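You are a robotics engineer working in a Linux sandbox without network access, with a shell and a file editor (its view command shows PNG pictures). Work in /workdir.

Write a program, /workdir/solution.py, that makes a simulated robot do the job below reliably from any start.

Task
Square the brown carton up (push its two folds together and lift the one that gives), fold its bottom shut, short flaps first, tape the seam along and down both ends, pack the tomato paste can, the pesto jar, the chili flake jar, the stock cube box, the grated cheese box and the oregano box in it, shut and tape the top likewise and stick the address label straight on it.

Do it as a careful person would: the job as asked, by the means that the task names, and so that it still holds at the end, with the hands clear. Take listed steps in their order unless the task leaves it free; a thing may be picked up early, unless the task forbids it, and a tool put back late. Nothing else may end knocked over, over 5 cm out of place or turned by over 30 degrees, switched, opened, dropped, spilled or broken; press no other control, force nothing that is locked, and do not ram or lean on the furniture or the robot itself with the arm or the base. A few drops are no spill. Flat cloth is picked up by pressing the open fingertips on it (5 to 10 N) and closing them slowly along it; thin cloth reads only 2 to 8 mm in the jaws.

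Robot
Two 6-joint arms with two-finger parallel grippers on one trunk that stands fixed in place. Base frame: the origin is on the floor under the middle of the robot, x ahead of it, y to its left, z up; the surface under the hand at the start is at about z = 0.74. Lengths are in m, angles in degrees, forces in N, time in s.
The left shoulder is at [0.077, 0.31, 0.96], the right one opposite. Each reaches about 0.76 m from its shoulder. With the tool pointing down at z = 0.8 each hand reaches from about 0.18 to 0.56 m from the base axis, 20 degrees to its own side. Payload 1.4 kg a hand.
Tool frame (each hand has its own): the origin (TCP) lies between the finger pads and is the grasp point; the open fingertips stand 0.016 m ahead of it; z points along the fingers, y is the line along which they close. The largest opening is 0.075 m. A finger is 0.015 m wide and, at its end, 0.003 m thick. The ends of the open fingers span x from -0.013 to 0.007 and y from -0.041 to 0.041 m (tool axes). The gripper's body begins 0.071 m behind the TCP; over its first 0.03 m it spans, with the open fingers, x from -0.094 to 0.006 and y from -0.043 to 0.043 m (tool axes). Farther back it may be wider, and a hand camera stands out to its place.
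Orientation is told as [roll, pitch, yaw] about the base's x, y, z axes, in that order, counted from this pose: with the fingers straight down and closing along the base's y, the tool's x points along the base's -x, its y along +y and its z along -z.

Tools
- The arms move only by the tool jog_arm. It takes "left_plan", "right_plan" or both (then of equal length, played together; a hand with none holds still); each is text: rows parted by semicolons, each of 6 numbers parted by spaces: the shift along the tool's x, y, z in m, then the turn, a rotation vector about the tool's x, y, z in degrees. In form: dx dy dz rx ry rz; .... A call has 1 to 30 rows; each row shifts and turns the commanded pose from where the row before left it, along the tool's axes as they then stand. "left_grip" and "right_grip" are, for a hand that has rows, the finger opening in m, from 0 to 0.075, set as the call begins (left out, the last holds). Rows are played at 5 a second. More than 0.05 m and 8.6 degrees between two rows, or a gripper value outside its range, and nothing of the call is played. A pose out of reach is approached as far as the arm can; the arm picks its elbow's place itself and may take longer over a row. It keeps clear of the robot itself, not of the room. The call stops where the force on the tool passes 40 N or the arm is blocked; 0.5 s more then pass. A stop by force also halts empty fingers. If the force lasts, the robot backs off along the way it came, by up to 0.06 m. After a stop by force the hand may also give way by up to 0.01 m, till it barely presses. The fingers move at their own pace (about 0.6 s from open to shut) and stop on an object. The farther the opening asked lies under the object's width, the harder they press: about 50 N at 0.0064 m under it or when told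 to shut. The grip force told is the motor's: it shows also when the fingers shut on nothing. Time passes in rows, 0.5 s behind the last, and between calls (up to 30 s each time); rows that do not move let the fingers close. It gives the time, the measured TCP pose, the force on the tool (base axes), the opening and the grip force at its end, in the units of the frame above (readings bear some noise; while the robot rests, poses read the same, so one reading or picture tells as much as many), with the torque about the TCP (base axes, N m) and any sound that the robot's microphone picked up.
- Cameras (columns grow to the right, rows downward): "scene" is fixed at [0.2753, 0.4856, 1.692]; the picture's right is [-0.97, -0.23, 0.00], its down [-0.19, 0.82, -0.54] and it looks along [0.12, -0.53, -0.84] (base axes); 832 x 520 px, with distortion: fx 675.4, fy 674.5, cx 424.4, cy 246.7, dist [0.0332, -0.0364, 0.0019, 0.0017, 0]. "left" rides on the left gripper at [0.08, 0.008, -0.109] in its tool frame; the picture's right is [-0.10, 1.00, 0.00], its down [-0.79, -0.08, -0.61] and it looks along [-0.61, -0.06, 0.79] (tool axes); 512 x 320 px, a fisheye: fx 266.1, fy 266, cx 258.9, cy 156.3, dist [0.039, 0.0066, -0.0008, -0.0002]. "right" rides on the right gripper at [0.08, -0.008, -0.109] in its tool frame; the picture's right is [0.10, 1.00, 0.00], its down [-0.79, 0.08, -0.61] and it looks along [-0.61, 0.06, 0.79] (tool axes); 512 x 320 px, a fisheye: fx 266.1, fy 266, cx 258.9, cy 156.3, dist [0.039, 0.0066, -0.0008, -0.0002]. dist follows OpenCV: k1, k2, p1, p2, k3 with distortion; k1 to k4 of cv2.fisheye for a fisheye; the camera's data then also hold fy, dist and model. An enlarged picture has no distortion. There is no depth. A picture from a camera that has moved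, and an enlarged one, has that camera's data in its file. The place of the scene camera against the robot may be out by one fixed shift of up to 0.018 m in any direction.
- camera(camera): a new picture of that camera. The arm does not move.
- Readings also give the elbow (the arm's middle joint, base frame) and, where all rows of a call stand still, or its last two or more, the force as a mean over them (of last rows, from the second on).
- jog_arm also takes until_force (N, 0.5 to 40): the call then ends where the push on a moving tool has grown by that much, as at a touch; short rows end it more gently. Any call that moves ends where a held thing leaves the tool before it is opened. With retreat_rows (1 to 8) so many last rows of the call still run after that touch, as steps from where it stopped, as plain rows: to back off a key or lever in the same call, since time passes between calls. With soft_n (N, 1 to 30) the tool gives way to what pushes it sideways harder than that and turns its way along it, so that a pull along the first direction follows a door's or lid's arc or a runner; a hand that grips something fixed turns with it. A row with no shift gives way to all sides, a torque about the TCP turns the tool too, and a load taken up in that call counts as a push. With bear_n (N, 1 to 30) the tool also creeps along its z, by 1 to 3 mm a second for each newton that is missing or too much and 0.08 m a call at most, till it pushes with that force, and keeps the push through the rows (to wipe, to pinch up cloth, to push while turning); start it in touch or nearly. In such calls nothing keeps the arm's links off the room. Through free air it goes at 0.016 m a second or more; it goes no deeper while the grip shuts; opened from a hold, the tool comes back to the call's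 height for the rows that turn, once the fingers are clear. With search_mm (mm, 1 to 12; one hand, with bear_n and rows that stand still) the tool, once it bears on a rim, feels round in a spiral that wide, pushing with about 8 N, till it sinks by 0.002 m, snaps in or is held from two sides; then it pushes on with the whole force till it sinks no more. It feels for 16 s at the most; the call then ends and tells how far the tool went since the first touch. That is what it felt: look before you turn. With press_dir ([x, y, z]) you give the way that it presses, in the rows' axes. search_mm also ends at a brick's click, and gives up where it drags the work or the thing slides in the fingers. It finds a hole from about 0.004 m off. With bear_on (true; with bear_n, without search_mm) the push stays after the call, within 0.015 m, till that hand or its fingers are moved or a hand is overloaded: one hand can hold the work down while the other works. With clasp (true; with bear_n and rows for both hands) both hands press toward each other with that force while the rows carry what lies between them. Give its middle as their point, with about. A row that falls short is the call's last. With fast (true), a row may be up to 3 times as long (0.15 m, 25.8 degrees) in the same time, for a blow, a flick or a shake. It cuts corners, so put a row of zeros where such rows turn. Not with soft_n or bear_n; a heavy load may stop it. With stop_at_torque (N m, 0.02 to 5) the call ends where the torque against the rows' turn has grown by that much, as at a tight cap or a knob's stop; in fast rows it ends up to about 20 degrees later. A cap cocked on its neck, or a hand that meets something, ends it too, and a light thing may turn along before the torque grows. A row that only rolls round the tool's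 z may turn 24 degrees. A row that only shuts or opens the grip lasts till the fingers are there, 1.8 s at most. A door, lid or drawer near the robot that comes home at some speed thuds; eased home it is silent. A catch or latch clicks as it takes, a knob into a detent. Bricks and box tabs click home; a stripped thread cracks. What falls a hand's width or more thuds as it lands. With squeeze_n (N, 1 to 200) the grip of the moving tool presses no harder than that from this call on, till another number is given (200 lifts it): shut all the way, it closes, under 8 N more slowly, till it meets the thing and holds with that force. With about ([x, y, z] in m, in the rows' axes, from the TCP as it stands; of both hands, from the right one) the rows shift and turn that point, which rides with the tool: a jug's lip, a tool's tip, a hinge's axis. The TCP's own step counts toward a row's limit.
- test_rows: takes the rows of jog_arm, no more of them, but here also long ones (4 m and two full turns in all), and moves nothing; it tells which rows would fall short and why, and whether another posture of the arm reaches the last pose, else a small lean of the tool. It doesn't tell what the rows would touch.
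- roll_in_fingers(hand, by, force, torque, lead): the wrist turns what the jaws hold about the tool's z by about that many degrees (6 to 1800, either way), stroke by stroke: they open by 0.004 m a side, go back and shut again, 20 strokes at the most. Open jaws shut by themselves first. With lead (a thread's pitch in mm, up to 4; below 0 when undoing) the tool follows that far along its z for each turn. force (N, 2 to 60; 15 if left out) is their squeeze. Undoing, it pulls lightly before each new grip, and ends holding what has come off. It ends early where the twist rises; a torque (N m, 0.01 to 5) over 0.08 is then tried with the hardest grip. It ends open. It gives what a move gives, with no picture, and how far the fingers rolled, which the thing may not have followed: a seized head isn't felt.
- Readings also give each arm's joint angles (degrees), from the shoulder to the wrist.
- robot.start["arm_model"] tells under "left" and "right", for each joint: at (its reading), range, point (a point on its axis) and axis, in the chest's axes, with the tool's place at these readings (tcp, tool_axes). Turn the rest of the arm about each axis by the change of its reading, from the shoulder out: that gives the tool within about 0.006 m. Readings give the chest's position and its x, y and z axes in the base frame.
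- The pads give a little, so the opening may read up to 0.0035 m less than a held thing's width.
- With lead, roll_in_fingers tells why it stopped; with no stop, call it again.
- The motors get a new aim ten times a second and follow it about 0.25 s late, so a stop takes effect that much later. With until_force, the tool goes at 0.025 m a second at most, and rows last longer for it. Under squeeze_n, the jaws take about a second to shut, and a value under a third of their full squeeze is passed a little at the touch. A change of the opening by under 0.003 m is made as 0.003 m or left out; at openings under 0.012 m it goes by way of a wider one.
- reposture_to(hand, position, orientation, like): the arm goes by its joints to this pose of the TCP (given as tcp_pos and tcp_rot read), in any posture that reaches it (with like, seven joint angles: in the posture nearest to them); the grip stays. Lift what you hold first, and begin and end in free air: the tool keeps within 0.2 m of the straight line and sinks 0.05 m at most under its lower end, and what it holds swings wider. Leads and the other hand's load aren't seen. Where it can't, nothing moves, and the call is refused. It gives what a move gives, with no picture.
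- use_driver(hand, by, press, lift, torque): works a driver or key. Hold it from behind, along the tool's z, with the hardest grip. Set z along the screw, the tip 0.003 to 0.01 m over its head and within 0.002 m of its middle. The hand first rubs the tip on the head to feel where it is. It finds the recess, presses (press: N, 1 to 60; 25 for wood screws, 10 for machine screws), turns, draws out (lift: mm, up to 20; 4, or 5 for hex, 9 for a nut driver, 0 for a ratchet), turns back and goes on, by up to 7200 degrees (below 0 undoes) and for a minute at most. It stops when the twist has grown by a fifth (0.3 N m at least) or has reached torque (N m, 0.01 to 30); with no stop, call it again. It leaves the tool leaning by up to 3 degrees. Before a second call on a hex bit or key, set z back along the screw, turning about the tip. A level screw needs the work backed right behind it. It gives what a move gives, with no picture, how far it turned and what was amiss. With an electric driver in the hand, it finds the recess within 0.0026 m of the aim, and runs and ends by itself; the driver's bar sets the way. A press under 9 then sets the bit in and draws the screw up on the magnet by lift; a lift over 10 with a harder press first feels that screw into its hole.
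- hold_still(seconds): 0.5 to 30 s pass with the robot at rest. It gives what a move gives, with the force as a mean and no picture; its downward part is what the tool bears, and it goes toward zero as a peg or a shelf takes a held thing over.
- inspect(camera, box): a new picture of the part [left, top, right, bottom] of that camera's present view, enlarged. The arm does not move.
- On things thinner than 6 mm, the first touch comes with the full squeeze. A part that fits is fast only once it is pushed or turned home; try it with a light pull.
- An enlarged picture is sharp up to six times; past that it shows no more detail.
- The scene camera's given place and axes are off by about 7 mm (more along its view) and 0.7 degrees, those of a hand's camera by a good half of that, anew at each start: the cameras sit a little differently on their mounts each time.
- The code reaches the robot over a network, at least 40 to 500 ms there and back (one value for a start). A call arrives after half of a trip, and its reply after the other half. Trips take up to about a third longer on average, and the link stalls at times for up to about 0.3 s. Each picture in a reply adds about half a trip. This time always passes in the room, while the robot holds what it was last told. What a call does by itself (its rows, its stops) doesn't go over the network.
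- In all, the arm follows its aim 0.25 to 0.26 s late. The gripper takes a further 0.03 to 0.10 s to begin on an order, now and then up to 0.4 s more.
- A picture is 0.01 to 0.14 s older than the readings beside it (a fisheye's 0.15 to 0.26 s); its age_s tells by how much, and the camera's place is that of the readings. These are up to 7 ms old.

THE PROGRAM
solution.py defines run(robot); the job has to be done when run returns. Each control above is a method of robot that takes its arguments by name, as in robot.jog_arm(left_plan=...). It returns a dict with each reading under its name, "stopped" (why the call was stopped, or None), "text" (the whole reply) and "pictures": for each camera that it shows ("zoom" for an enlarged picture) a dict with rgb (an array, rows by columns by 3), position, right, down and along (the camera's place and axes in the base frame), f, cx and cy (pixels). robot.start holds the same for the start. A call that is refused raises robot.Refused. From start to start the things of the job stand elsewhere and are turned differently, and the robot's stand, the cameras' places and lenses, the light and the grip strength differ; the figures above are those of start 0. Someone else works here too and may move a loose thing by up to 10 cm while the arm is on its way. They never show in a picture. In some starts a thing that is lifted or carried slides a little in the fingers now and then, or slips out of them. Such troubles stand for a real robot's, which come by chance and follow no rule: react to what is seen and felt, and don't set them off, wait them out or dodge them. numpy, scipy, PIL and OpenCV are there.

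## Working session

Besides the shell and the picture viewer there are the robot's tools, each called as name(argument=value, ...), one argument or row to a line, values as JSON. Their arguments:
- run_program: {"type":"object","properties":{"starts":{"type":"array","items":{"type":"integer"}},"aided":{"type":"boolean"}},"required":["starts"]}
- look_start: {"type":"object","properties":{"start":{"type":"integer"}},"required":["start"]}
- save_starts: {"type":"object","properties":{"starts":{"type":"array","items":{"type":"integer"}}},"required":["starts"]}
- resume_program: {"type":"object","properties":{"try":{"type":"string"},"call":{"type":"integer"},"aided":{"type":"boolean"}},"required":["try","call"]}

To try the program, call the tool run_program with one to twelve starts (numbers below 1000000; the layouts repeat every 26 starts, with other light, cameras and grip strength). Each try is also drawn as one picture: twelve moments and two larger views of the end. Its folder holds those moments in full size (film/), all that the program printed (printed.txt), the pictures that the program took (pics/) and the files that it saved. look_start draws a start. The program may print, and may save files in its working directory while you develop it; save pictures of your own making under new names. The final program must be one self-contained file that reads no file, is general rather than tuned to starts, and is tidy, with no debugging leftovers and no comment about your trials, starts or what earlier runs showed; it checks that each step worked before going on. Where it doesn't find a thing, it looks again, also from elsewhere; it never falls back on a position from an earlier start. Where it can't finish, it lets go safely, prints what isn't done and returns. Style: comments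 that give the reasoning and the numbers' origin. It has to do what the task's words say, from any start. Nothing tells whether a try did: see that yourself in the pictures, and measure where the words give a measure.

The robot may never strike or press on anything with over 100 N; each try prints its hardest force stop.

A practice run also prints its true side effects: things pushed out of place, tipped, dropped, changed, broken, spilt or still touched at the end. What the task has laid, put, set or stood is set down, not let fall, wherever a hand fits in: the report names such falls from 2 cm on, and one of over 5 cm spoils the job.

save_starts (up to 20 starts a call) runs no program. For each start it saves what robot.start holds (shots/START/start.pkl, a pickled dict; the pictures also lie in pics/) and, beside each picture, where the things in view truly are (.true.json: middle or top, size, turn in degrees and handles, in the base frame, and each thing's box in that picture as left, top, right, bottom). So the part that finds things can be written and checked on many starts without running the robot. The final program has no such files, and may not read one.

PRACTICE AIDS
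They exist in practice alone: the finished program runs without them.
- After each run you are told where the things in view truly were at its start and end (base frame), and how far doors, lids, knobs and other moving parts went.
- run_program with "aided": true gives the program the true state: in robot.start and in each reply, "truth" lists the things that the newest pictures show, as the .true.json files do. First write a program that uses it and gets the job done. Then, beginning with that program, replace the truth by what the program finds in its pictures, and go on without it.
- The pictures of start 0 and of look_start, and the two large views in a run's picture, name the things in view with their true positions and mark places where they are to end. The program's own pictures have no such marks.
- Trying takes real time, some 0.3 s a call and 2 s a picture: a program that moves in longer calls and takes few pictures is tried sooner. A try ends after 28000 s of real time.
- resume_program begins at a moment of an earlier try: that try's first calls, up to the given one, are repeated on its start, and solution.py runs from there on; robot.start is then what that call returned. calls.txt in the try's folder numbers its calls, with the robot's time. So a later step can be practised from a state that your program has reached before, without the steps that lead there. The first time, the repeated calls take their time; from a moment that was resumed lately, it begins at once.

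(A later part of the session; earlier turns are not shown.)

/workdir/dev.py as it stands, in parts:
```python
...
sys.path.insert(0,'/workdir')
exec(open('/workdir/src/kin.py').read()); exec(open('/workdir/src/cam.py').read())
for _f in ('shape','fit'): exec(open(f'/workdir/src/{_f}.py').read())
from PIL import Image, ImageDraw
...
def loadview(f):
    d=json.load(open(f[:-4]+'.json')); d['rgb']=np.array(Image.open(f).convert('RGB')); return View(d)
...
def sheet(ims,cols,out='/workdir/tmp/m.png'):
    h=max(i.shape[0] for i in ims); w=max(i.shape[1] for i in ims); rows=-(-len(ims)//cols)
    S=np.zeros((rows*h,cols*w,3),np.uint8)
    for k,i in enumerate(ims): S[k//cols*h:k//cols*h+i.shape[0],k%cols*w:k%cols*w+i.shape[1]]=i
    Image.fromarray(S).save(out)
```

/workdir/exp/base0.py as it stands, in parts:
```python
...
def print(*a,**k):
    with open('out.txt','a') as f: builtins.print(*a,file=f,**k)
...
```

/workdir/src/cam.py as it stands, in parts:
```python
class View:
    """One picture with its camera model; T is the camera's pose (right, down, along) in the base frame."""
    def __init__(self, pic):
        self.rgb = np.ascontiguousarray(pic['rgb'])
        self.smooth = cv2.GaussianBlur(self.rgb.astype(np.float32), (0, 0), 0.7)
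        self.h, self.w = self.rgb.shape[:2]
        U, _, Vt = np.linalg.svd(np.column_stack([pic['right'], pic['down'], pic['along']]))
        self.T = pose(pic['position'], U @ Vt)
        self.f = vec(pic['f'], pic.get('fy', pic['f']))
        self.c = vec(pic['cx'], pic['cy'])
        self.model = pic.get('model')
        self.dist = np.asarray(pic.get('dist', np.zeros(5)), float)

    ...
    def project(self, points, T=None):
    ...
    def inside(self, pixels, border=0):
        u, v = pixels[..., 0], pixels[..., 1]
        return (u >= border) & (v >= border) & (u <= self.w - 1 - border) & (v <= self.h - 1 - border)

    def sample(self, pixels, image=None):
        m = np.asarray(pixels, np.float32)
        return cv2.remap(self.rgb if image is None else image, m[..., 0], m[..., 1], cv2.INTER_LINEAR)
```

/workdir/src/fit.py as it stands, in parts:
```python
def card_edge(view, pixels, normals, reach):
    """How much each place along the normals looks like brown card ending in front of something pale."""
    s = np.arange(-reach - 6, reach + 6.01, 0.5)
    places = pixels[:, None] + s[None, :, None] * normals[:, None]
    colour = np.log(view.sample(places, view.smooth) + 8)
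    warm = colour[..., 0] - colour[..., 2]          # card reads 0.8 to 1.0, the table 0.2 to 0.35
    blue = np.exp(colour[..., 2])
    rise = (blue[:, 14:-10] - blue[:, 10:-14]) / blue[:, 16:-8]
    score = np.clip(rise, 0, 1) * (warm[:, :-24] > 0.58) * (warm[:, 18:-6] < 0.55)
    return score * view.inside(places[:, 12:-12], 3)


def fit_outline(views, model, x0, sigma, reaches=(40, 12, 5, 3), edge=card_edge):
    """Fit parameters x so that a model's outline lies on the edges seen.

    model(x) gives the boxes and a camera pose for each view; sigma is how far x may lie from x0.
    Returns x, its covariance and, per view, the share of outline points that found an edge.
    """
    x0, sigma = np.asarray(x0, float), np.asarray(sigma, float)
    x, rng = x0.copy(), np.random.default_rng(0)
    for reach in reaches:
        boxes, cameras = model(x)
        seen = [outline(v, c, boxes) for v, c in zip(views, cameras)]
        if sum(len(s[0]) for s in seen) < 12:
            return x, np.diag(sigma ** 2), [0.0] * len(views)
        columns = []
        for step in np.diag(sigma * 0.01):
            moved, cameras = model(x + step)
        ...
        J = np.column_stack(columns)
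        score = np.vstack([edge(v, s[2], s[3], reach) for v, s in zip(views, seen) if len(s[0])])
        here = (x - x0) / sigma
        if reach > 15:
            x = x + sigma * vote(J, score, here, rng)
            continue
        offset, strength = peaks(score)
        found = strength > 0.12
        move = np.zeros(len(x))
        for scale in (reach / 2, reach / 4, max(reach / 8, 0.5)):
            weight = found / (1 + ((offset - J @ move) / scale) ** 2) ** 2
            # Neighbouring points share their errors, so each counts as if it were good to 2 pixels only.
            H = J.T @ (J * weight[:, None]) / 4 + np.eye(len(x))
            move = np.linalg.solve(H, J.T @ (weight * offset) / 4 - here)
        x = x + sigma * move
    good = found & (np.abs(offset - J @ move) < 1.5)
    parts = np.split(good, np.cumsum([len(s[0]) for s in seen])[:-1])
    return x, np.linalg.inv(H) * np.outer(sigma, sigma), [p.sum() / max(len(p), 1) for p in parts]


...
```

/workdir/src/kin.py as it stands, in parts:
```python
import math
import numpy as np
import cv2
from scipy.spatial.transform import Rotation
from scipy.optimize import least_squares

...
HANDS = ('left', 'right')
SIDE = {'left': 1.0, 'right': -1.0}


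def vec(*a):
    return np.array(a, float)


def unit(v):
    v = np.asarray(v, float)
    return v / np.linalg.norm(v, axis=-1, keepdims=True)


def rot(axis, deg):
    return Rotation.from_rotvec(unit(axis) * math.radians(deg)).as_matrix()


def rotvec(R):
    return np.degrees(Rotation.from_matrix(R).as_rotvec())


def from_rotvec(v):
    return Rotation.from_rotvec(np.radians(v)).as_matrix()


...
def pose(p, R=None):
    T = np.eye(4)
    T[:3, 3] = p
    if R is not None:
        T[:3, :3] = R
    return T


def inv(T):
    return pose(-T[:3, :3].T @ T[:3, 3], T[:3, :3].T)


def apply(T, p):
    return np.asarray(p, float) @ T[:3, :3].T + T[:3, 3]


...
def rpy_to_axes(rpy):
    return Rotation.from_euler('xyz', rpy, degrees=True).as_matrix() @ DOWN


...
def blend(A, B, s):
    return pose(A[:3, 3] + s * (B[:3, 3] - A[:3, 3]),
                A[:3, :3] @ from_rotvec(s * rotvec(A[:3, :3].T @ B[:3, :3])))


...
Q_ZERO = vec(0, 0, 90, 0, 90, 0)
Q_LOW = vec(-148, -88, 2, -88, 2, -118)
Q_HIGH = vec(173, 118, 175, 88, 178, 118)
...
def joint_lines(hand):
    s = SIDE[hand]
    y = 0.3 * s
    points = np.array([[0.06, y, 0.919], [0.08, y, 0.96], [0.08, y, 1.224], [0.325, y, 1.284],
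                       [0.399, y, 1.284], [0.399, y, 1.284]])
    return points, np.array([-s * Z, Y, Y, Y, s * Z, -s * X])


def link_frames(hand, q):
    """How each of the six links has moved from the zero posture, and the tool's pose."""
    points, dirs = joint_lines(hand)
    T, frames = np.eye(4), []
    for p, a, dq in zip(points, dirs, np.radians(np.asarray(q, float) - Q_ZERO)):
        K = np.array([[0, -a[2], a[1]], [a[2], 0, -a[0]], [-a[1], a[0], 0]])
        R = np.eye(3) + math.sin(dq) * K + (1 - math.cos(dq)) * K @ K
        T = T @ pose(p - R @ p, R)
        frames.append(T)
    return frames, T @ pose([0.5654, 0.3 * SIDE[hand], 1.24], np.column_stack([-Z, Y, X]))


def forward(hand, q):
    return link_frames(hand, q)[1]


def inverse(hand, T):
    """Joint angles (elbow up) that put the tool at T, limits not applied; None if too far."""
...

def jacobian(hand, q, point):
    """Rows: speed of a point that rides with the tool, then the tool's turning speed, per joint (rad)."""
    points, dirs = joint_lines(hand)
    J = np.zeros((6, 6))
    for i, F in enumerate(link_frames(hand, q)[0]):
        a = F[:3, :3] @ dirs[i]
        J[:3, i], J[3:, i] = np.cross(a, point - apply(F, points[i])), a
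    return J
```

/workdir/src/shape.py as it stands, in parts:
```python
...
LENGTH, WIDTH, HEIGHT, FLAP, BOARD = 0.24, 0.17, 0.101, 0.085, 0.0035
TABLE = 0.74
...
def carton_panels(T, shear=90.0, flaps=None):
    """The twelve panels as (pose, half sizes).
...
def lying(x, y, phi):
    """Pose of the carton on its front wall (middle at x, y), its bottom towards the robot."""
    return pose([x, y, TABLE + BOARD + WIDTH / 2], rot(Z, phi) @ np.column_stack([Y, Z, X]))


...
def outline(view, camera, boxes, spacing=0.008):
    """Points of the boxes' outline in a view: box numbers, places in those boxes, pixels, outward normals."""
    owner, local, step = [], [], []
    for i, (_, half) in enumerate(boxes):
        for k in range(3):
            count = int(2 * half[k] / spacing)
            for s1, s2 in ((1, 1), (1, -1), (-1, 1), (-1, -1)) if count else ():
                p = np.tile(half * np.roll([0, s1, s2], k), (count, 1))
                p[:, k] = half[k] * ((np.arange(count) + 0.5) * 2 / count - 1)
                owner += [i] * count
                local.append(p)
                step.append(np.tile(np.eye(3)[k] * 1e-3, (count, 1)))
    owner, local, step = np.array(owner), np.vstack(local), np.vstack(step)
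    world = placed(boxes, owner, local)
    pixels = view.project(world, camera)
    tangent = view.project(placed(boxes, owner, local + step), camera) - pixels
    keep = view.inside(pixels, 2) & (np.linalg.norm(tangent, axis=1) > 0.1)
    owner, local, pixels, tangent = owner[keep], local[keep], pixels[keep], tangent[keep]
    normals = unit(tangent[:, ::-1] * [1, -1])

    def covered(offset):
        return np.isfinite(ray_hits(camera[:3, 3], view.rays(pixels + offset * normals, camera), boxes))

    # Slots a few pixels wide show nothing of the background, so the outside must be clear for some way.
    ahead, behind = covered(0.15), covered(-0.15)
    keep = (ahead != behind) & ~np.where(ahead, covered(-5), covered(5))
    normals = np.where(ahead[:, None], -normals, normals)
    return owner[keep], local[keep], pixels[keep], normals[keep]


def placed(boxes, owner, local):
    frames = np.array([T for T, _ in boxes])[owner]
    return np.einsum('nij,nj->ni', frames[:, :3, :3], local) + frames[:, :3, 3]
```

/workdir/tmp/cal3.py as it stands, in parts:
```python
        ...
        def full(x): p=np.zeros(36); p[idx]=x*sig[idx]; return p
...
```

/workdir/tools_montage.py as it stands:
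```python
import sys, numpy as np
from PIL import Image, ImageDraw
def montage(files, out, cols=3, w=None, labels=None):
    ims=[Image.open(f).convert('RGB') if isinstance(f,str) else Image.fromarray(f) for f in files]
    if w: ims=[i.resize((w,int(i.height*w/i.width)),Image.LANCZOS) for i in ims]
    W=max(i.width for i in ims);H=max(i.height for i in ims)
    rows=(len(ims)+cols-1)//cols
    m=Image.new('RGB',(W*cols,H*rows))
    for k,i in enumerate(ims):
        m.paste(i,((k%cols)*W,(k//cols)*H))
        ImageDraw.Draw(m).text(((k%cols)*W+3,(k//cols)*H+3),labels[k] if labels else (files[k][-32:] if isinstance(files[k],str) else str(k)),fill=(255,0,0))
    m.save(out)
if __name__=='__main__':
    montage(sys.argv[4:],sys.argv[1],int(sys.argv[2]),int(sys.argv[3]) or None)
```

```bash
cd /workdir; python3 - <<'E'
s=open('src/kin.py').read()
# faster small rotations
s=s.replace('''def rot(axis, deg):
    return Rotation.from_rotvec(unit(axis) * math.radians(deg)).as_matrix()
''','''def rot(axis, deg):
    return from_rotvec(unit(axis) * deg)
''').replace('''    return np.degrees(Rotation.from_matrix(R).as_rotvec())
''','''    return np.degrees(cv2.Rodrigues(np.ascontiguousarray(R))[0][:, 0])
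''').replace('''    return Rotation.from_rotvec(np.radians(v)).as_matrix()
''','''    return cv2.Rodrigues(np.radians(np.asarray(v, float)))[0]
''')
s=s.replace('''    for p, a, dq in zip(points, dirs, np.radians(np.asarray(q, float) - Q_ZERO)):
        K = np.array([[0, -a[2], a[1]], [a[2], 0, -a[0]], [-a[1], a[0], 0]])
        R = np.eye(3) + math.sin(dq) * K + (1 - math.cos(dq)) * K @ K
''','''    for p, a, dq in zip(points, dirs, np.asarray(q, float) - Q_ZERO):
        R = from_rotvec(a * dq)
''')
s=s[:s.index('def jacobian')]+'''def joint_axes(hand, frames):
    """A point on each joint's axis and its direction, for links that stand at frames."""
    points, dirs = joint_lines(hand)
    F = np.array(frames)
    return np.einsum('nij,nj->ni', F[:, :3, :3], points) + F[:, :3, 3], np.einsum('nij,nj->ni', F[:, :3, :3], dirs)


def jacobian(hand, q, point):
    """Rows: speed of a point that rides with the tool, then the tool's turning speed, per joint (rad)."""
    points, dirs = joint_axes(hand, link_frames(hand, q)[0])
    return np.vstack([np.cross(dirs, point - points).T, dirs.T])


def weight_torques(hand, q):
    """Torque of the arm's own weight about each joint (N m), from rough link masses."""
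    frames = link_frames(hand, q)[0]
    points, dirs = joint_axes(hand, frames)
    y = 0.3 * SIDE[hand]
    masses = vec(0, 1.4, 1.0, 0.45, 0.4, 0.7)
    centres = ([0, y, 0], [0.08, y, 1.09], [0.2, y, 1.275], [0.385, y, 1.3], [0.41, y, 1.284], [0.47, y, 1.275])
    moments = np.array([m * apply(F, c) for m, F, c in zip(masses, frames, centres)])
    levers = np.cumsum(moments[::-1], 0)[::-1] - np.cumsum(masses[::-1])[::-1, None] * points
    return -9.81 * (dirs[:, 0] * levers[:, 1] - dirs[:, 1] * levers[:, 0])
'''
open('src/kin.py','w').write(s)
E
cat > src/body.py <<'E'


OPEN = 0.075
TIP = vec(0.001, 0, 0.016)          # middle of the fingertips' end edge, tool frame


def finger_balls():
    """One finger as small balls (x, y outward from its pad, z, radius), measured on enlarged pictures."""
    balls = []
    for z in (0.0145, 0.008, 0.0, -0.008, -0.016, -0.024, -0.032, -0.04, -0.048):
        rear = np.interp(-z, (-0.016, 0.015, 0.03, 0.042), (-0.005, -0.04, -0.06, -0.095))
        thick = np.interp(-z, (-0.016, 0.045), (0.003, 0.024))
        for x in np.linspace(0.007, rear, int((0.007 - rear) / 0.009) + 2):
            radius = thick * np.interp(x, (rear, 0.007), (0.6, 1)) / 2
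            balls.append((np.clip(x, rear + radius, 0.007 - radius), radius, z, radius))
    return np.array(balls)


FINGER = finger_balls()
# Rail plate, motor, the camera's stalk and the camera (tool frame).
PALM = np.array([(x, y, -0.067, 0.013) for x in np.linspace(-0.083, -0.005, 6) for y in np.linspace(-0.03, 0.03, 5)]
                + [(-0.044, 0, z, 0.032) for z in np.arange(-0.1, -0.17, -0.015)]
                + [(x, 0, -0.125, 0.007) for x in np.arange(-0.005, 0.07, 0.01)]
                + [(0.08, 0, -0.115, 0.019)])
# Link number, place in the zero posture (x, z) and radius.
LINKS = np.array([(1, 0.08, 1.05, 0.05), (1, 0.08, 1.14, 0.05), (2, 0.08, 1.224, 0.055), (2, 0.14, 1.28, 0.045),
                  (2, 0.2, 1.284, 0.042), (2, 0.26, 1.284, 0.042), (3, 0.325, 1.284, 0.048), (3, 0.36, 1.325, 0.04),
                  (3, 0.399, 1.34, 0.043), (4, 0.399, 1.284, 0.042)])


def hand_balls(gap):
    fingers = [FINGER * [1, s, 1, 1] + [0, s * gap / 2, 0, 0] for s in (-1, 1)]
    return np.vstack(fingers + [PALM])


def arm_balls(hand, T, gap, load=None):
    """The arm with its tool at T as balls in the base frame; load is what it holds, in the tool frame."""
    frames = link_frames(hand, inverse(hand, T))[0]
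    links = [(*apply(frames[int(i)], [x, 0.3 * SIDE[hand], z]), r) for i, x, z, r in LINKS]
    riding = hand_balls(gap) if load is None else np.vstack([hand_balls(gap), load])
    return np.vstack([links, np.column_stack([apply(T, riding[:, :3]), riding[:, 3]])])


def box(centre, size, yaw=0.0):
    return pose(centre, rot(Z, yaw)), np.asarray(size, float) / 2


def clearance(balls, boxes):
    """Least distance between the balls and the boxes; negative where they overlap."""
    if not len(boxes):
        return 1.0
    frames, half = np.array([T for T, _ in boxes]), np.array([h for _, h in boxes])
    d = np.abs((balls[None, :, :3] - frames[:, None, :3, 3]) @ frames[:, :3, :3]) - half[:, None]
    distance = np.linalg.norm(np.maximum(d, 0), axis=2) + np.minimum(d.max(2), 0)
    return (distance - balls[:, 3]).min()


def apart(a, b):
    """Least distance between two sets of balls."""
    return (cdist(a[:, :3], b[:, :3]) - a[:, 3:] - b[:, 3]).min()
E
sed -i 's/^from scipy.optimize import least_squares/from scipy.optimize import least_squares\nfrom scipy.spatial.distance import cdist/' src/kin.py
sed -i "s/for _f in ('shape','fit')/for _f in ('shape','fit','body')/" dev.py
cat > tmp/chk.py <<'E'
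exec(open('/workdir/dev.py').read())
import time
ims=[]
for s,box_ in ((1,(430,0,832,520)),(23,(0,0,700,400)),(18,(0,0,500,400)),(16,(300,0,832,420))):
    st=pickle.load(open(f'/workdir/shots/{s}/start.pkl','rb')); V=View(st['pictures']['scene']); im=V.rgb.copy()
    for h in HANDS:
        T=pose(st[h+'_tcp_pos'],rpy_to_axes(st[h+'_tcp_rot'])); t=time.time(); B=arm_balls(h,T,0.075); t1=time.time()-t
        px=V.project(B[:,:3]); d=apply(inv(V.T),B[:,:3])[:,2]
        for p,r,z in zip(px,B[:,3],d):
            if z>0.05: cv2.circle(im,tuple(int(round(v)) for v in p),int(V.f[0]*r/z),(0,255,0),1)
    ims.append(im)
sheet(ims,2); print(len(B),t1)
q=vec(20,30,90,40,60,10); t=time.time(); [weight_torques('left',q) for i in range(100)]; print(weight_torques('left',q),(time.time()-t)/100)
t=time.time(); [inverse('left',T) for i in range(100)]; print((time.time()-t)/100); bx=carton_panels(lying(.4,0,0))*2; t=time.time(); [clearance(B,bx) for i in range(100)]; print((time.time()-t)/100)
E
python3 tmp/chk.py
```

```text
190 0.00016021728515625
[ 0.      9.6751  5.4803  0.5282  0.2581 -0.0323] 0.00010867118835449219
6.08205795288086e-06
0.0003034710884094238
```

View /workdir/tmp/m.png

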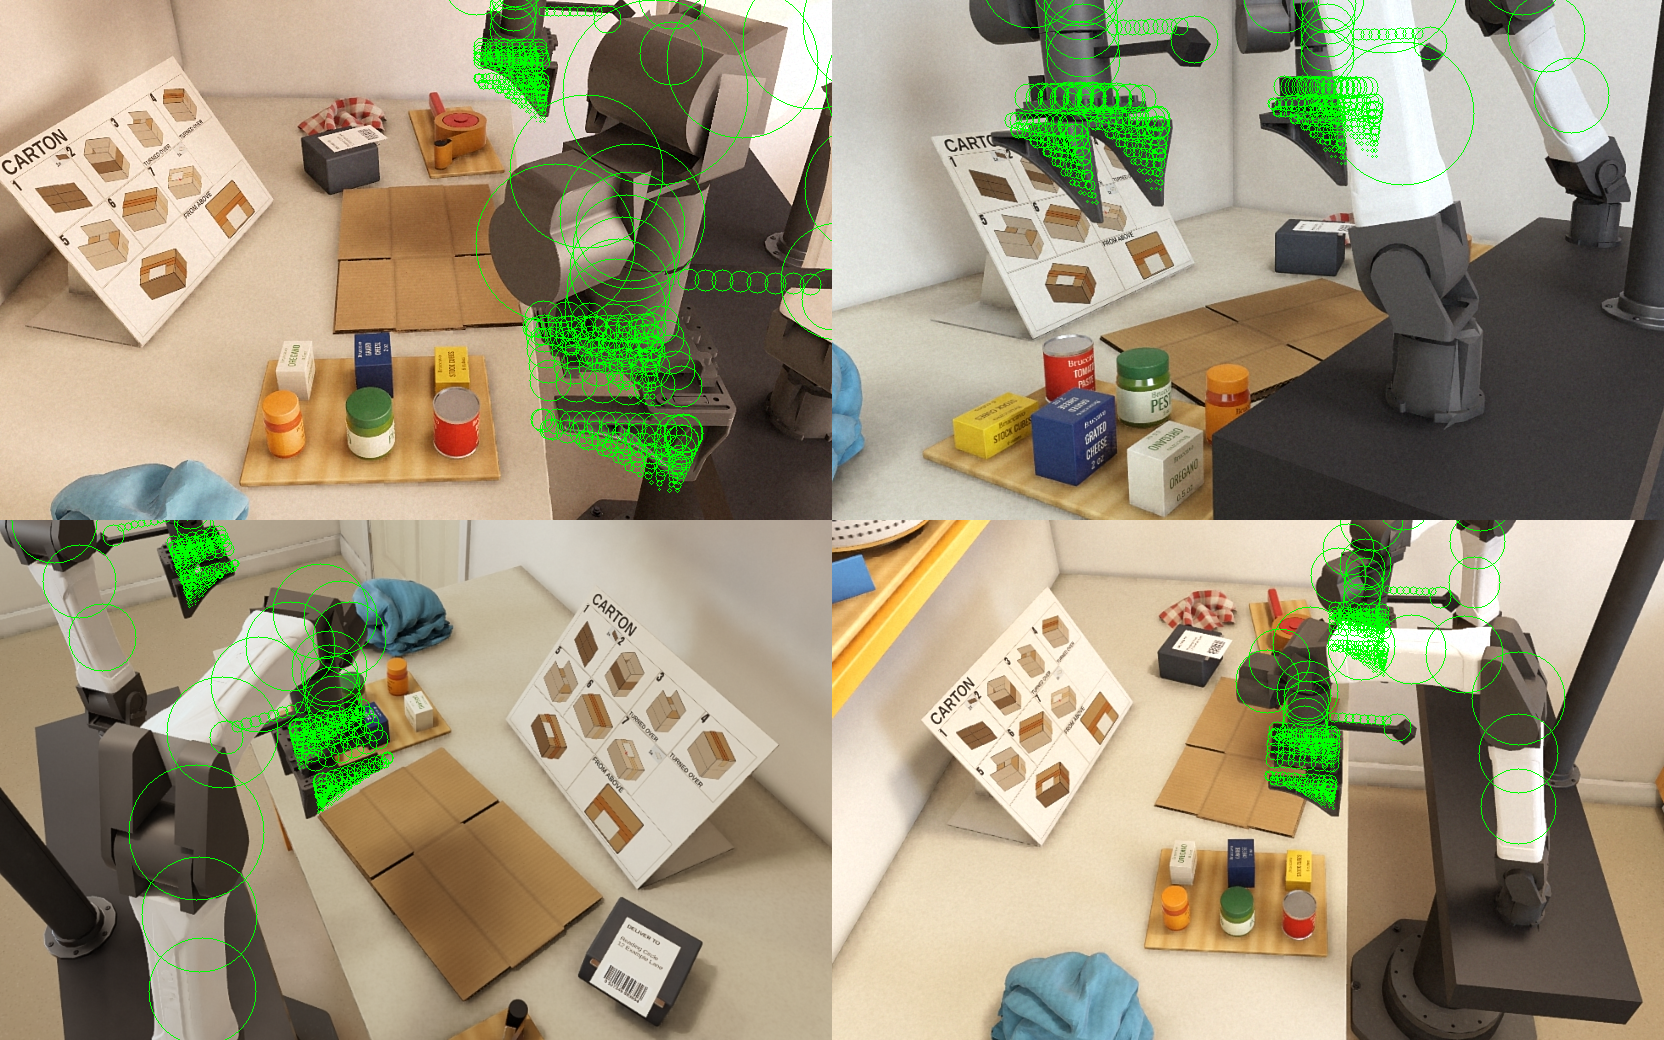

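```bash
cd /workdir; cat > src/bot.py <<'E'


class Trouble(Exception):
    """A step did not work out; the message says what was seen or felt."""


STIFFNESS = vec(400, 400, 400, 12, 12, 12)      # N m per rad, command against reading
FLEX = vec(0, 0.05, 0.03, 0.5, 0.5, 0.3)        # degrees per N m, reading against the true joint
GIVE = np.degrees(1 / STIFFNESS) + FLEX
# What calibration may find: six joint offsets (degrees), then shift (m) and turn (degrees) of the
# shoulder and of the camera on the hand.  Means and spreads come from pictures of known things.
ERROR_MEAN = vec(0, 0, 0, 0, 0, 0, 0.006, 0.002, -0.003, 0, -0.9, 0, 0, 0, 0, 0, 0, 0)
ERROR_SPREAD = vec(0.8, 0.8, 0.8, 2, 2, 2, 0.003, 0.003, 0.002, 0.4, 0.4, 0.1, 0.004, 0.004, 0.004, 0.4, 0.4, 0.4)
NO_FORCE = np.zeros(3)


def small_pose(x):
    return pose(x[:3], from_rotvec(x[3:6]))


def read_pose(reply, hand):
    return pose(reply[hand + '_tcp_pos'], rpy_to_axes(reply[hand + '_tcp_rot']))


class Key:
    """A true tool pose, with the force the tool is to exert there at the point `at` (tool frame)."""

    def __init__(self, T, force=NO_FORCE, at=TIP):
        self.T, self.force, self.at = T, np.asarray(force, float), np.asarray(at, float)

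    def towards(self, other, s):
        """The way to another key, on which the point `at` goes straight."""
        R = blend(self.T, other.T, s)[:3, :3]
        point = (1 - s) * apply(self.T, other.at) + s * apply(other.T, other.at)
        return Key(pose(point - R @ other.at, R), self.force + s * (other.force - self.force), other.at)


class Arm:
    """Turns motor readings into true poses and wished poses into motor commands."""

    def __init__(self, hand, start):
        self.hand, self.error = hand, ERROR_MEAN.copy()
        self.mount = inv(read_pose(start, hand)) @ View(start['pictures'][hand]).T
        self.q = self.aim = inverse(hand, read_pose(start, hand))
        self.gap = self.grip = OPEN
        self.load, self.weight = None, None     # what it holds: balls, and (newtons, place), tool frame
        self.goal = Key(self.tool())

    def shoulder(self, error):
        at = vec(0.06, 0.3 * SIDE[self.hand], 0.92)
        return pose(at) @ small_pose(error[6:12]) @ pose(-at)

    def bent(self):
        """The readings plus what the links yield to their weight and to the load the motors hold."""
        return self.q + FLEX * (weight_torques(self.hand, self.q) + STIFFNESS * np.radians(self.q - self.aim))

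    def tool(self, q=None, error=None):
        error = self.error if error is None else error
        return self.shoulder(error) @ forward(self.hand, (self.bent() if q is None else q) + error[:6])

    def camera(self, q=None, error=None):
        error = self.error if error is None else error
        return self.tool(q, error) @ self.mount @ small_pose(error[12:])

    def command(self, key):
        """Motor angles for a key: the soft joints are aimed beyond it by what the forces bend them."""
        q = inverse(self.hand, inv(self.shoulder(self.error)) @ key.T)
        if q is None:
            return None
        torque = jacobian(self.hand, q, apply(key.T, key.at))[:3].T @ key.force
        if self.weight:
            torque += self.weight[0] * jacobian(self.hand, q, apply(key.T, self.weight[1]))[2]
        return q - self.error[:6] - FLEX * weight_torques(self.hand, q) + GIVE * torque

    def margin(self, key):
        """Degrees left to the nearest joint limit; a nearly straight elbow counts as one."""
        q = self.command(key if isinstance(key, Key) else Key(key))
        return -90.0 if q is None else min((q - Q_LOW).min(), (Q_HIGH - q).min(), q[2] - 22)

    def balls(self, T=None, gap=None):
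        return arm_balls(self.hand, self.goal.T if T is None else T, self.gap if gap is None else gap, self.load)


class Bot:
    """Both arms: moves given as true poses, and pictures with their true cameras."""

    def __init__(self, robot):
        self.robot, self.reply = robot, robot.start
        self.arms = {h: Arm(h, robot.start) for h in HANDS}
        self.scene_error = np.zeros(6)

    def call(self, name, **arguments):
        reply = getattr(self.robot, name)(**arguments)
        if 'left_tcp_pos' in reply:
            self.reply = reply
            for hand, arm in self.arms.items():
                arm.q, arm.gap = inverse(hand, read_pose(reply, hand)), reply[hand + '_finger_gap']
        return reply

    def picture(self, camera, reply=None):
        view = View((reply or self.call('camera', camera=camera))['pictures'][camera])
        view.hand = camera if camera in HANDS else None
        if view.hand:
            view.q = self.arms[camera].bent()
            view.T = self.arms[camera].camera()
        else:
            view.told = view.T
            view.T = view.told @ small_pose(self.scene_error)
        view.hide(np.vstack([arm.balls(arm.tool()) for arm in self.arms.values()]))
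        return view

    def play(self, aims, grips=None, **options):
        """Send motor angles, one set a row; returns why the arms stopped, or None."""
        for hand, grip in (grips or {}).items():
            self.arms[hand].grip = grip
            options[hand + '_grip'] = grip
        for first in range(0, max(map(len, aims.values())), 30):
            for hand, rows in aims.items():
                poses = [forward(hand, q) for q in [self.arms[hand].aim] + rows[first:first + 30]]
                steps = [inv(a) @ b for a, b in zip(poses, poses[1:])]
                options[hand + '_plan'] = ';'.join('%.6f %.6f %.6f %.4f %.4f %.4f' % (*D[:3, 3], *rotvec(D[:3, :3]))
                                                   for D in steps)
            stopped = self.call('jog_arm', **options)['stopped']
            for hand, rows in aims.items():
                arm = self.arms[hand]
                arm.aim = arm.q if stopped else rows[first:first + 30][-1]
                if stopped:
                    arm.goal = Key(arm.tool())
            if stopped:
                return stopped
        return None

    def follow(self, aims, grips=None, step=0.045, turn=8.0, rest=0, **options):
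        """Go through motor angles by the joints, in as many rows as step (m) and turn (degrees) ask."""
        count = max(map(len, aims.values()))
        ways = {h: [self.arms[h].aim] + q + [q[-1]] * (count - len(q)) for h, q in aims.items()}
        rows = {h: [] for h in ways}
        for i in range(count):
            n = 1
            while True:
                parts = {h: np.linspace(w[i], w[i + 1], n + 1) for h, w in ways.items()}
                worst = max(stride(forward(h, a), forward(h, b), step, turn)
                            for h, p in parts.items() for a, b in zip(p, p[1:]))
                if worst <= 1:
                    break
                n = max(n + 1, int(n * worst))
            for h in rows:
                rows[h] += list(parts[h][1:])
        return self.play({h: r + r[-1:] * rest for h, r in rows.items()}, grips, **options)

    def move(self, paths, grips=None, step=0.02, turn=6.0, rest=0, **options):
        """Go straight from key to key, both hands in step; raises Trouble if they are stopped."""
        count = max(map(len, paths.values()))
        keys = {h: [self.arms[h].goal] + [k if isinstance(k, Key) else Key(k) for k in p + p[-1:] * (count - len(p))]
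                for h, p in paths.items()}
        aims = {h: [] for h in keys}
        for i in range(count):
            n = math.ceil(max(max(stride(k[i].T, k[i + 1].T, step, turn),
                                  np.linalg.norm(k[i + 1].force - k[i].force) / 4, 1) for k in keys.values()) - 1e-6)
            for h, k in keys.items():
                for j in range(n):
                    key = k[i].towards(k[i + 1], (j + 1) / n)
                    if self.arms[h].margin(key) < 0.2:
                        raise Trouble('the %s hand cannot reach %s' % (h, np.round(key.T[:3, 3], 2)))
                    aims[h].append(self.arms[h].command(key))
        for h, k in keys.items():
            self.arms[h].goal = k[-1]
        stopped = self.follow(aims, grips, rest=rest, **options)
        if stopped:
            raise Trouble(stopped)

    def travel(self, goals, obstacles, grips=None, room=0.025, rest=0):
        """Go by the joints to far poses, round the obstacles and the other arm."""
        ways = {h: self.route(h, T, obstacles, room, (grips or {}).get(h)) for h, T in goals.items()}
        if len(goals) == 2 and not (all(ways.values()) and self.pass_each_other(ways)):
            for hand in sorted(goals, key=lambda h: ways[h] is None):
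                self.travel({hand: goals[hand]}, obstacles, grips and {h: grips[h] for h in grips if h == hand}, room, rest)
            return
        for hand, way in ways.items():
            if way is None:
                raise Trouble('no free way for the %s hand to %s' % (hand, np.round(goals[hand][:3, 3], 2)))
        for hand, T in goals.items():
            self.arms[hand].goal = Key(T)
        stopped = self.follow({h: [self.arms[h].command(Key(T)) for T in w[1:]] for h, w in ways.items()}, grips, rest=rest)
        if stopped:
            raise Trouble(stopped)

    def pass_each_other(self, ways):
        count = max(map(len, ways.values()))
        padded = {h: w + w[-1:] * (count - len(w)) for h, w in ways.items()}
        for i in range(count - 1):
            legs = [[self.arms[h].balls(T) for T in joint_leg(h, w[i], w[i + 1], 12)] for h, w in padded.items()]
            if min(apart(a, b) for a, b in zip(*legs)) < 0.02:
                return False
        return True

    def route(self, hand, goal, obstacles, room, grip=None):
        """Poses to pass through, or None.  Near its ends a way may be as tight as those ends are."""
        arm, other = self.arms[hand], self.arms[OTHER[hand]].balls()
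        start, gap = arm.goal.T, max(arm.gap, grip or 0)
        if arm.margin(goal) < 0.5:
            return None

        def free(T):
            balls = arm.balls(T, gap)
            return min(clearance(balls, obstacles), apart(balls, other))

        ends = [(T[:3, 3], free(T)) for T in (start, goal)]

        def open_leg(A, B):
            return all(free(T) >= min([room] + [c - 0.002 + 0.15 * np.linalg.norm(T[:3, 3] - p) for p, c in ends])
                       for T in joint_leg(hand, A, B))

        rng = np.random.default_rng(0)
        trees, posts = ([[start]], [[goal]]), [goal]
        for attempt in range(700):
            near, far = trees[attempt % 2], trees[1 - attempt % 2]
            if attempt:
                way = near[rng.integers(len(near))] if attempt > 120 else near[0]
                T = way[-1]
                shift = rng.normal(size=3) * 0.05 + rng.uniform(0, 0.12) * Z - rng.uniform(0, 0.06) * T[:3, 2]
                T = pose(T[:3, 3] + shift, from_rotvec(rng.normal(size=3) * 10 - rng.uniform(0, 20) * Y) @ T[:3, :3])
                if len(way) > 3 or arm.margin(T) < 3 or free(T) < room or not open_leg(way[-1], T):
                    continue
                near.append(way + [T])
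            here = inverse(hand, near[-1][-1])
            for way in sorted(far, key=lambda w: len(w) * 30 + np.abs(inverse(hand, w[-1]) - here).max())[:5]:
                if open_leg(near[-1][-1], way[-1]):
                    return (near[-1] + way[::-1])[::1 - 2 * (attempt % 2)]
        return None

    def wait(self, seconds):
        self.call('hold_still', seconds=seconds)


def stride(A, B, step, turn):
    """How many rows of that size lie between two poses."""
    D = inv(A) @ B
    return max(np.linalg.norm(D[:3, 3]) / step, np.linalg.norm(rotvec(D[:3, :3])) / turn)


def joint_leg(hand, A, B, count=None):
    qa, qb = inverse(hand, A), inverse(hand, B)
    count = count or int(max(np.abs(qb - qa) / vec(2.5, 2.5, 2.5, 4, 4, 8))) + 2
    return [forward(hand, q) for q in np.linspace(qa, qb, count)]
E
sed -i 's/trees, posts = (\[\[start\]\], \[\[goal\]\]), \[goal\]/trees = [[start]], [[goal]]/' src/bot.py
python3 - <<'E'
s=open('/workdir/src/kin.py').read()
s=s.replace("SIDE = {'left': 1.0, 'right': -1.0}\n","LEFT, RIGHT = HANDS\nSIDE = {LEFT: 1.0, RIGHT: -1.0}\nOTHER = {LEFT: RIGHT, RIGHT: LEFT}\n")
open('/workdir/src/kin.py','w').write(s)
s=open('/workdir/src/cam.py').read()
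s=s.replace("        self.model = pic","        self.hidden = np.zeros((self.h, self.w), np.uint8)\n        self.model = pic")
s+='''
    def hide(self, balls):
        """Mark the pixels that these balls (the robot) may cover."""
        local = apply(inv(self.T), balls[:, :3])
        distance = np.linalg.norm(local, axis=1)
        seen = (local[:, 2] > 0.3 * distance) & (distance > balls[:, 3] + 0.06)
        for p, r, d in zip(self.project(balls[seen, :3]), balls[seen, 3], distance[seen]):
            cv2.circle(self.hidden, (int(p[0]), int(p[1])), int(self.f[0] * (r + 0.007) / d), 1, -1)

    def visible(self, pixels):
        u = np.clip(pixels[..., 0], 0, self.w - 1).astype(int)
        v = np.clip(pixels[..., 1], 0, self.h - 1).astype(int)
        return self.inside(pixels, 2) & (self.hidden[v, u] == 0)
'''
open('/workdir/src/cam.py','w').write('\n\n'+s.lstrip('\n'))
s=open('/workdir/src/shape.py').read()
s=s.replace("keep = view.inside(pixels, 2) &","keep = view.visible(pixels) &")
open('/workdir/src/shape.py','w').write(s)
s=open('/workdir/src/fit.py').read()
s=s.replace("score * view.inside(places[:, 12:-12], 3)","score * view.visible(places[:, 12:-12])")
s=s.replace("reaches=(40, 12, 5, 3), edge=card_edge):","reaches=(40, 12, 5, 3), edge=card_edge, extra=None):")
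s=s.replace("sigma is how far x may lie from x0.\n","sigma is how far x may lie from x0;\n    extra(x) gives further misfits, in units of their errors.\n")
s=s.replace("""        move = np.zeros(len(x))
""","""        move, prior, pull = np.zeros(len(x)), np.eye(len(x)), -here
        if extra:
            misfit = extra(x)
            K = np.column_stack([(extra(x + step) - misfit) * 100 for step in np.diag(sigma * 0.01)])
            prior, pull = prior + K.T @ K, pull - K.T @ misfit
""").replace("/ 4 + np.eye(len(x))","/ 4 + prior").replace("/ 4 - here)","/ 4 + pull)")
open('/workdir/src/fit.py','w').write(s)
E
cat > src/see.py <<'E'


FLAT = 2.3                          # degrees the flat carton's walls stand open by themselves
APEXES = vec([0.007, -0.039, 0.016], [0.007, 0.039, 0.016])     # the open fingers' corners nearest the camera


def looking(arm, target, direction, distance, roll, above=14.0):
    """Tool pose whose camera sees the target `above` degrees over its axis, clear of the fingers.

    roll turns the picture; at 0 its lower edge is the one away from the robot.
    """
    d = unit(direction)
    down = rot(d, roll) @ unit(X + Z - d * np.dot(X + Z, d))
    R = np.column_stack([np.cross(down, d), down, d]) @ rot(X, -above)
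    return pose(np.asarray(target) - distance * d, R) @ inv(arm.mount)


def looks_at(arm, target, obstacles, distances, tilt=40, rolls=150, count=500):
    """Reachable, free poses that see the target from up to `tilt` degrees off the vertical."""
    rng, poses = np.random.default_rng(1), []
    for _ in range(count):
        direction = rot(Z, rng.uniform(0, 360)) @ rot(Y, tilt * math.sqrt(rng.uniform())) @ -Z
        T = looking(arm, target, direction, rng.uniform(*distances), rng.uniform(-rolls, rolls))
        if arm.margin(T) > 5 and clearance(arm.balls(T), obstacles) > 0.035:
            poses.append(T)
    return poses


def spread_out(hand, poses, count):
    """Those of the poses that differ most in their joint angles, in an order that makes a short way."""
    q = np.array([inverse(hand, T) for T in poses]) * vec(2, 2, 1.5, 1, 1, 0.6)
    chosen = [int(np.argmin(np.linalg.norm(q - np.median(q, 0), axis=1)))]
    while len(chosen) < min(count, len(poses)):
        chosen.append(int(np.argmax(cdist(q, q[chosen]).min(1))))
    order = min(itertools.permutations(chosen), key=lambda o: np.abs(np.diff(q[list(o)], axis=0)).max(1).sum())
    return [poses[i] for i in order]


class Grid:
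    """A level raster over the table, on which pictures are laid as if seen from straight above."""

    def __init__(self, low, high, cell):
        self.low, self.cell = np.asarray(low, float), cell
        self.xy = np.stack(np.meshgrid(*(np.arange(a, b, cell) for a, b in zip(low, high)), indexing='ij'), -1)

    def lay(self, view, height):
        """The colours at that height, and where the view shows them."""
        pixels = view.project(np.dstack([self.xy, np.full(self.xy.shape[:2], height)]))
        return view.sample(pixels, view.smooth), view.visible(pixels)

    def match(self, image, template, angles):
        """Best score and x, y, angle of a template(x, y) laid over the image."""
        half = int(0.26 / self.cell)
        xy = np.stack(np.meshgrid(*[np.arange(-half, half + 1) * self.cell] * 2, indexing='ij'), -1)
        best = (-np.inf, None)
        for angle in angles:
            local = xy @ rot(Z, angle)[:2, :2]
            kernel = template(local[..., 0], local[..., 1]).astype(np.float32)
            score = cv2.filter2D(image.astype(np.float32), -1, kernel / np.abs(kernel).sum(), borderType=cv2.BORDER_CONSTANT)
            i = np.unravel_index(np.argmax(score), score.shape)
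            if score[i] > best[0]:
                best = (score[i], vec(*self.xy[i], angle))
        return best


def warmth(colour):
    return np.log((colour[..., 0] + 8) / (colour[..., 2] + 8))


def rectangle(x, y, length, width):
    return (np.abs(x) < length / 2) & (np.abs(y) < width / 2)


def find_flat_carton(views):
    """Rough x, y, angle of the flat carton's front wall: the one big brown rectangle on the table."""
    grid = Grid((0.15, -0.6), (0.8, 0.45), 0.005)
    votes, seen = 0.0, 0.0
    for view in views:
        colour, visible = grid.lay(view, TABLE + 0.008)
        votes, seen = votes + visible * np.where(warmth(colour) > 0.6, 1.0, -1.0), seen + visible
    size = HEIGHT + 2 * FLAP, LENGTH + WIDTH
    score, (x, y, angle) = grid.match(votes / np.maximum(seen, 1), lambda a, b: 2.0 * rectangle(a, b, *size)
                                      - rectangle(a, b, size[0] + 0.06, size[1] + 0.06), range(-48, 49, 3))
    if score < 0.5:
        raise Trouble('no flat carton in view')
    return vec(*(vec(x, y) + WIDTH / 2 * rot(Z, angle)[:2, 1]), angle)


def fingertips(views, guesses):
    """Pixels of the two open fingertips; they stay dark in all views while the background changes."""
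    pale = np.max([v.smooth.max(2) for v in views], 0)
    tips = []
    for u, v in np.rint(guesses).astype(int):
        window = cv2.resize(pale[v - 30:v + 40, u - 34:u + 34], None, fx=4, fy=4)
        level = (np.percentile(window[-60:], 10) + np.median(window[:40])) / 2
        _, parts = cv2.connectedComponents((window < level).astype(np.uint8))
        rows, columns = np.nonzero(parts == np.bincount(parts[-1][parts[-1] > 0]).argmax())
        tips.append((u - 34.4 + columns[rows < rows.min() + 20].mean() / 4, v - 30.5 + rows.min() / 4))
    return np.array(tips)


def calibrate(bot, views, place):
    """Fit both arms' errors and the flat carton's place to the hand cameras' views of its outline.

    The fingertips, seen in the same views, tie each camera to its fingers.
    """
    own = {h: [v for v in views if v.hand == h] for h in HANDS}
    tips = {h: fingertips(own[h], own[h][0].project(APEXES, bot.arms[h].mount)) for h in HANDS}

    def errors(x):
        return {LEFT: x[3:21], RIGHT: x[21:]}

    def model(x):
        return carton_panels(lying(*x[:3]), FLAT), [bot.arms[v.hand].camera(v.q, errors(x)[v.hand]) for v in views]

    def tip_misfit(x):
        return np.concatenate([(own[h][0].project(APEXES, bot.arms[h].mount @ small_pose(e[12:])) - tips[h]).ravel()
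                               for h, e in errors(x).items()]) / 0.7

    # Each view is first placed by itself, for the readings may be six degrees out.
    panels, alone = carton_panels(lying(*place), FLAT), []
    for view in views:
        x, _, share = fit_outline([view], lambda x: (panels, [view.T @ small_pose(x)]), np.zeros(6),
                                  [0.012] * 3 + [3.0] * 3, (45, 20, 10, 5, 3))
        if share[0] > 0.5:
            points = placed(panels, *outline(view, view.T @ small_pose(x), panels, 0.03)[:2])
            alone.append((view, points, view.project(points, view.T @ small_pose(x))))
    x0, sigma = np.r_[place, ERROR_MEAN, ERROR_MEAN], np.r_[0.03, 0.03, 5.0, ERROR_SPREAD, ERROR_SPREAD]

    def rough_misfit(u):
        x = x0 + sigma * u
        moved = lying(*x[:3]) @ inv(lying(*place))
        return np.concatenate([u, tip_misfit(x)] + [
            (v.project(apply(moved, points), bot.arms[v.hand].camera(v.q, errors(x)[v.hand])) - pixels).ravel() / 5
            for v, points, pixels in alone])

    x = x0 + sigma * least_squares(rough_misfit, np.zeros(len(x0)), loss='soft_l1', max_nfev=12).x
    x, _, shares = fit_outline(views, model, x0, sigma, (8, 4, 3), extra=tip_misfit, start=x)
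    if min(np.median([s for s, v in zip(shares, views) if v.hand == h]) for h in HANDS) < 0.5:
        raise Trouble('the views of the flat carton do not fit together')
    for hand, error in errors(x).items():
        arm = bot.arms[hand]
        arm.error = error
        arm.goal = Key(arm.tool())
    for view in views:
        view.T = bot.arms[view.hand].camera(view.q)
    return x[:3]
E
python3 - <<'E'
s=open('/workdir/src/fit.py').read()
s=s.replace("edge=card_edge, extra=None):","edge=card_edge, extra=None, start=None):").replace("x, rng = x0.copy(), np","x, rng = x0 if start is None else start, np")
open('/workdir/src/fit.py','w').write(s)
s=open('/workdir/src/kin.py').read()
s=s.replace("import math\n","import itertools\nimport math\n")
open('/workdir/src/kin.py','w').write(s)
E
sed -i "s/for _f in ('shape','fit','body')/for _f in ('shape','fit','body','bot','see')/" dev.py
cat > tmp/cal6.py <<'E'
exec(open('/workdir/dev.py').read())
import time,types
out=pickle.load(open('/workdir/tmp/cal2.pkl','rb'))
for run,s,c in (('032_start7',7,(0.451,-0.115,5.1)),('032_start50',24,(0.39,0.01,0))):
    st=pickle.load(open(f'/workdir/shots/{s}/start.pkl','rb')); bot=Bot(types.SimpleNamespace(start=st))
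    for seed in (0,1):
        views=[]; rest=[]
        for h in HANDS:
            arm=bot.arms[h]; arm.error=ERROR_MEAN.copy(); D=[d for d in out[run] if d['h']==h and d['g']>0.5]
            ch=spread_out(h,[d['M'] for d in D[seed::2]],6)
            for d in D:
                V=loadview(d['f']); V.hand=h; arm.q=arm.aim=inverse(h,d['M']); V.q=arm.bent(); V.T=arm.camera(); V.hide(arm.balls(arm.tool())); V.d=d
                (views if any(d['M'] is T for T in ch) else rest).append(V)
        t=time.time(); p0=find_flat_carton(views); p=calibrate(bot,views,p0); print(run,p0,p,'t',time.time()-t)
        mv=lying(*p)@inv(lying(*c))
        for h in HANDS:
            print('  ',bot.arms[h].error[:6].round(2),(bot.arms[h].error[6:9]*1000).round(1),bot.arms[h].error[9:12].round(2),(bot.arms[h].error[12:15]*1000).round(1))
            print('     ',[round(float(np.sqrt(np.mean(((V.project(apply(mv,V.d['P']),bot.arms[h].camera(V.q))-V.d['px'])*V.d['nn']).sum(1)**2))),1) for V in rest if V.hand==h])
E
python3 tmp/cal6.py
```

```text
032_start7 [ 0.4611 -0.1205  6.    ] [ 0.4525 -0.1147  5.5348] t 2.190709114074707
   [-0.43  0.55  0.23  0.85 -1.36  1.83] [ 7.6  3.2 -2.9] [ 0.32 -1.12  0.01] [-0.5 -0.1  2.4]
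      [0.6, 1.1, 2.0, 2.0, 1.2, 0.5, 1.0, 0.8, 0.3, 0.4, 0.9, 0.8]
   [ 0.7   0.38 -1.45  1.55  1.86  2.25] [ 4.5  0.7 -2.9] [-0.05 -0.49  0.01] [-0.4 -3.6  3.6]
      [0.9, 1.0, 0.3, 0.6, 1.5, 0.8, 0.6, 1.4, 1.2, 0.6, 1.0, 1.2, 2.1, 1.8, 1.5, 0.4, 1.1, 0.6, 1.6]
032_start7 [ 0.4611 -0.1205  6.    ] [ 0.4536 -0.1163  5.6549] t 2.527174234390259
   [-0.5   0.58 -0.72  2.03 -1.15  1.46] [ 7.6  2.4 -3. ] [ 0.16 -0.78  0.01] [-0.8 -0.6  3.7]
      [0.6, 0.8, 0.6, 0.6, 0.5, 0.2, 0.5, 1.7, 0.9, 0.5, 1.2, 0.6]
   [ 0.64 -0.19  0.08  0.43  2.15  2.08] [ 4.5  1.6 -3.3] [ 0.26 -0.73  0.01] [-0.3 -3.9  4. ]
      [1.5, 1.0, 2.5, 0.5, 1.4, 2.0, 0.9, 1.2, 0.7, 0.5, 1.8, 0.5, 1.0, 0.7, 1.5, 3.4, 1.9, 1.5, 1.9]
032_start50 [0.4   0.005 0.   ] [0.3888 0.0134 0.6371] t 2.19846773147583
   [ 0.2  -0.15  0.4   1.41  1.32  2.11] [ 6.8  2.8 -2.4] [-0.13 -0.88 -0.  ] [-0.8 -3.8 -3.8]
      [0.4, 0.4, 0.6, 0.9, 1.3, 1.2, 0.8, 0.7, 0.4, 0.7, 0.7, 0.8, 0.8, 0.7, 3.1, 0.8, 0.7, 0.6]
   [ 0.69  0.05 -0.02  0.63 -0.82 -0.79] [ 5.4  1.1 -2.6] [-0.28 -1.02  0.01] [-7.  -3.4 -0.6]
      [0.8, 1.5, 0.4, 0.8, 0.4, 0.9, 0.4, 0.2, 0.6, 2.2, 1.4, 1.3, 0.9, 1.5, 1.5, 1.1, 2.1, 1.3, 1.0]
032_start50 [0.4 0.  0. ] [0.393  0.0139 0.5312] t 3.1597180366516113
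   [ 0.05  0.39 -0.73  2.04  1.83  1.66] [ 6.   0.9 -3.1] [-0.38 -0.76 -0.  ] [-0.4 -3.2 -3.6]
      [1.2, 0.7, 1.3, 1.4, 1.7, 0.7, 0.9, 1.1, 1.2, 0.9, 0.9, 0.7, 0.8, 2.0, 0.5, 1.0, 1.1, 0.5]
   [-0.    0.06 -0.06  0.54 -0.87 -1.54] [ 6.   3.  -2.4] [-0.12 -0.88 -0.  ] [-6.9 -3.7 -0.6]
      [0.6, 0.4, 0.7, 0.8, 0.8, 1.0, 1.1, 0.9, 1.2, 1.6, 0.6, 0.7, 0.7, 0.6, 1.5, 2.0, 1.3, 0.7, 0.9]
```

```bash
cd /workdir; cat > tmp/ortho.py <<'E'
exec(open('/workdir/dev.py').read())
out=pickle.load(open('/workdir/tmp/cal2.pkl','rb'))
ims=[]
for run in out:
    g=Grid((0.1,-0.8),(1.0,0.6),0.0015); C=[]
    for d in out[run]:
        if d['g']<0.6: continue
        V=loadview(d['f']); V.T=d['T']; V.hide(arm_balls(d['h'],d['T']@inv(d['M'].copy())@d['M']@inv(inv(d['M'])@d['T0']) if 0 else d['T']@inv(inv(d['M'])@d['T0']),0.075))
        c,v=g.lay(V,0.74); c[~v]=np.nan; C.append(c)
    im=np.nan_to_num(np.nanmedian(C,0)).astype(np.uint8)
    for x in np.arange(0.1,1.0,0.1): im[int((x-0.1)/0.0015)]=(0,0,255)
    for y in np.arange(-0.8,0.6,0.1): im[:,int((y+0.8)/0.0015)]=(0,0,255)
    ims.append(im[::-1,::-1])
sheet(ims,2)
E
python3 tmp/ortho.py 2>&1 | tail -3
```

```text
(no output)
```

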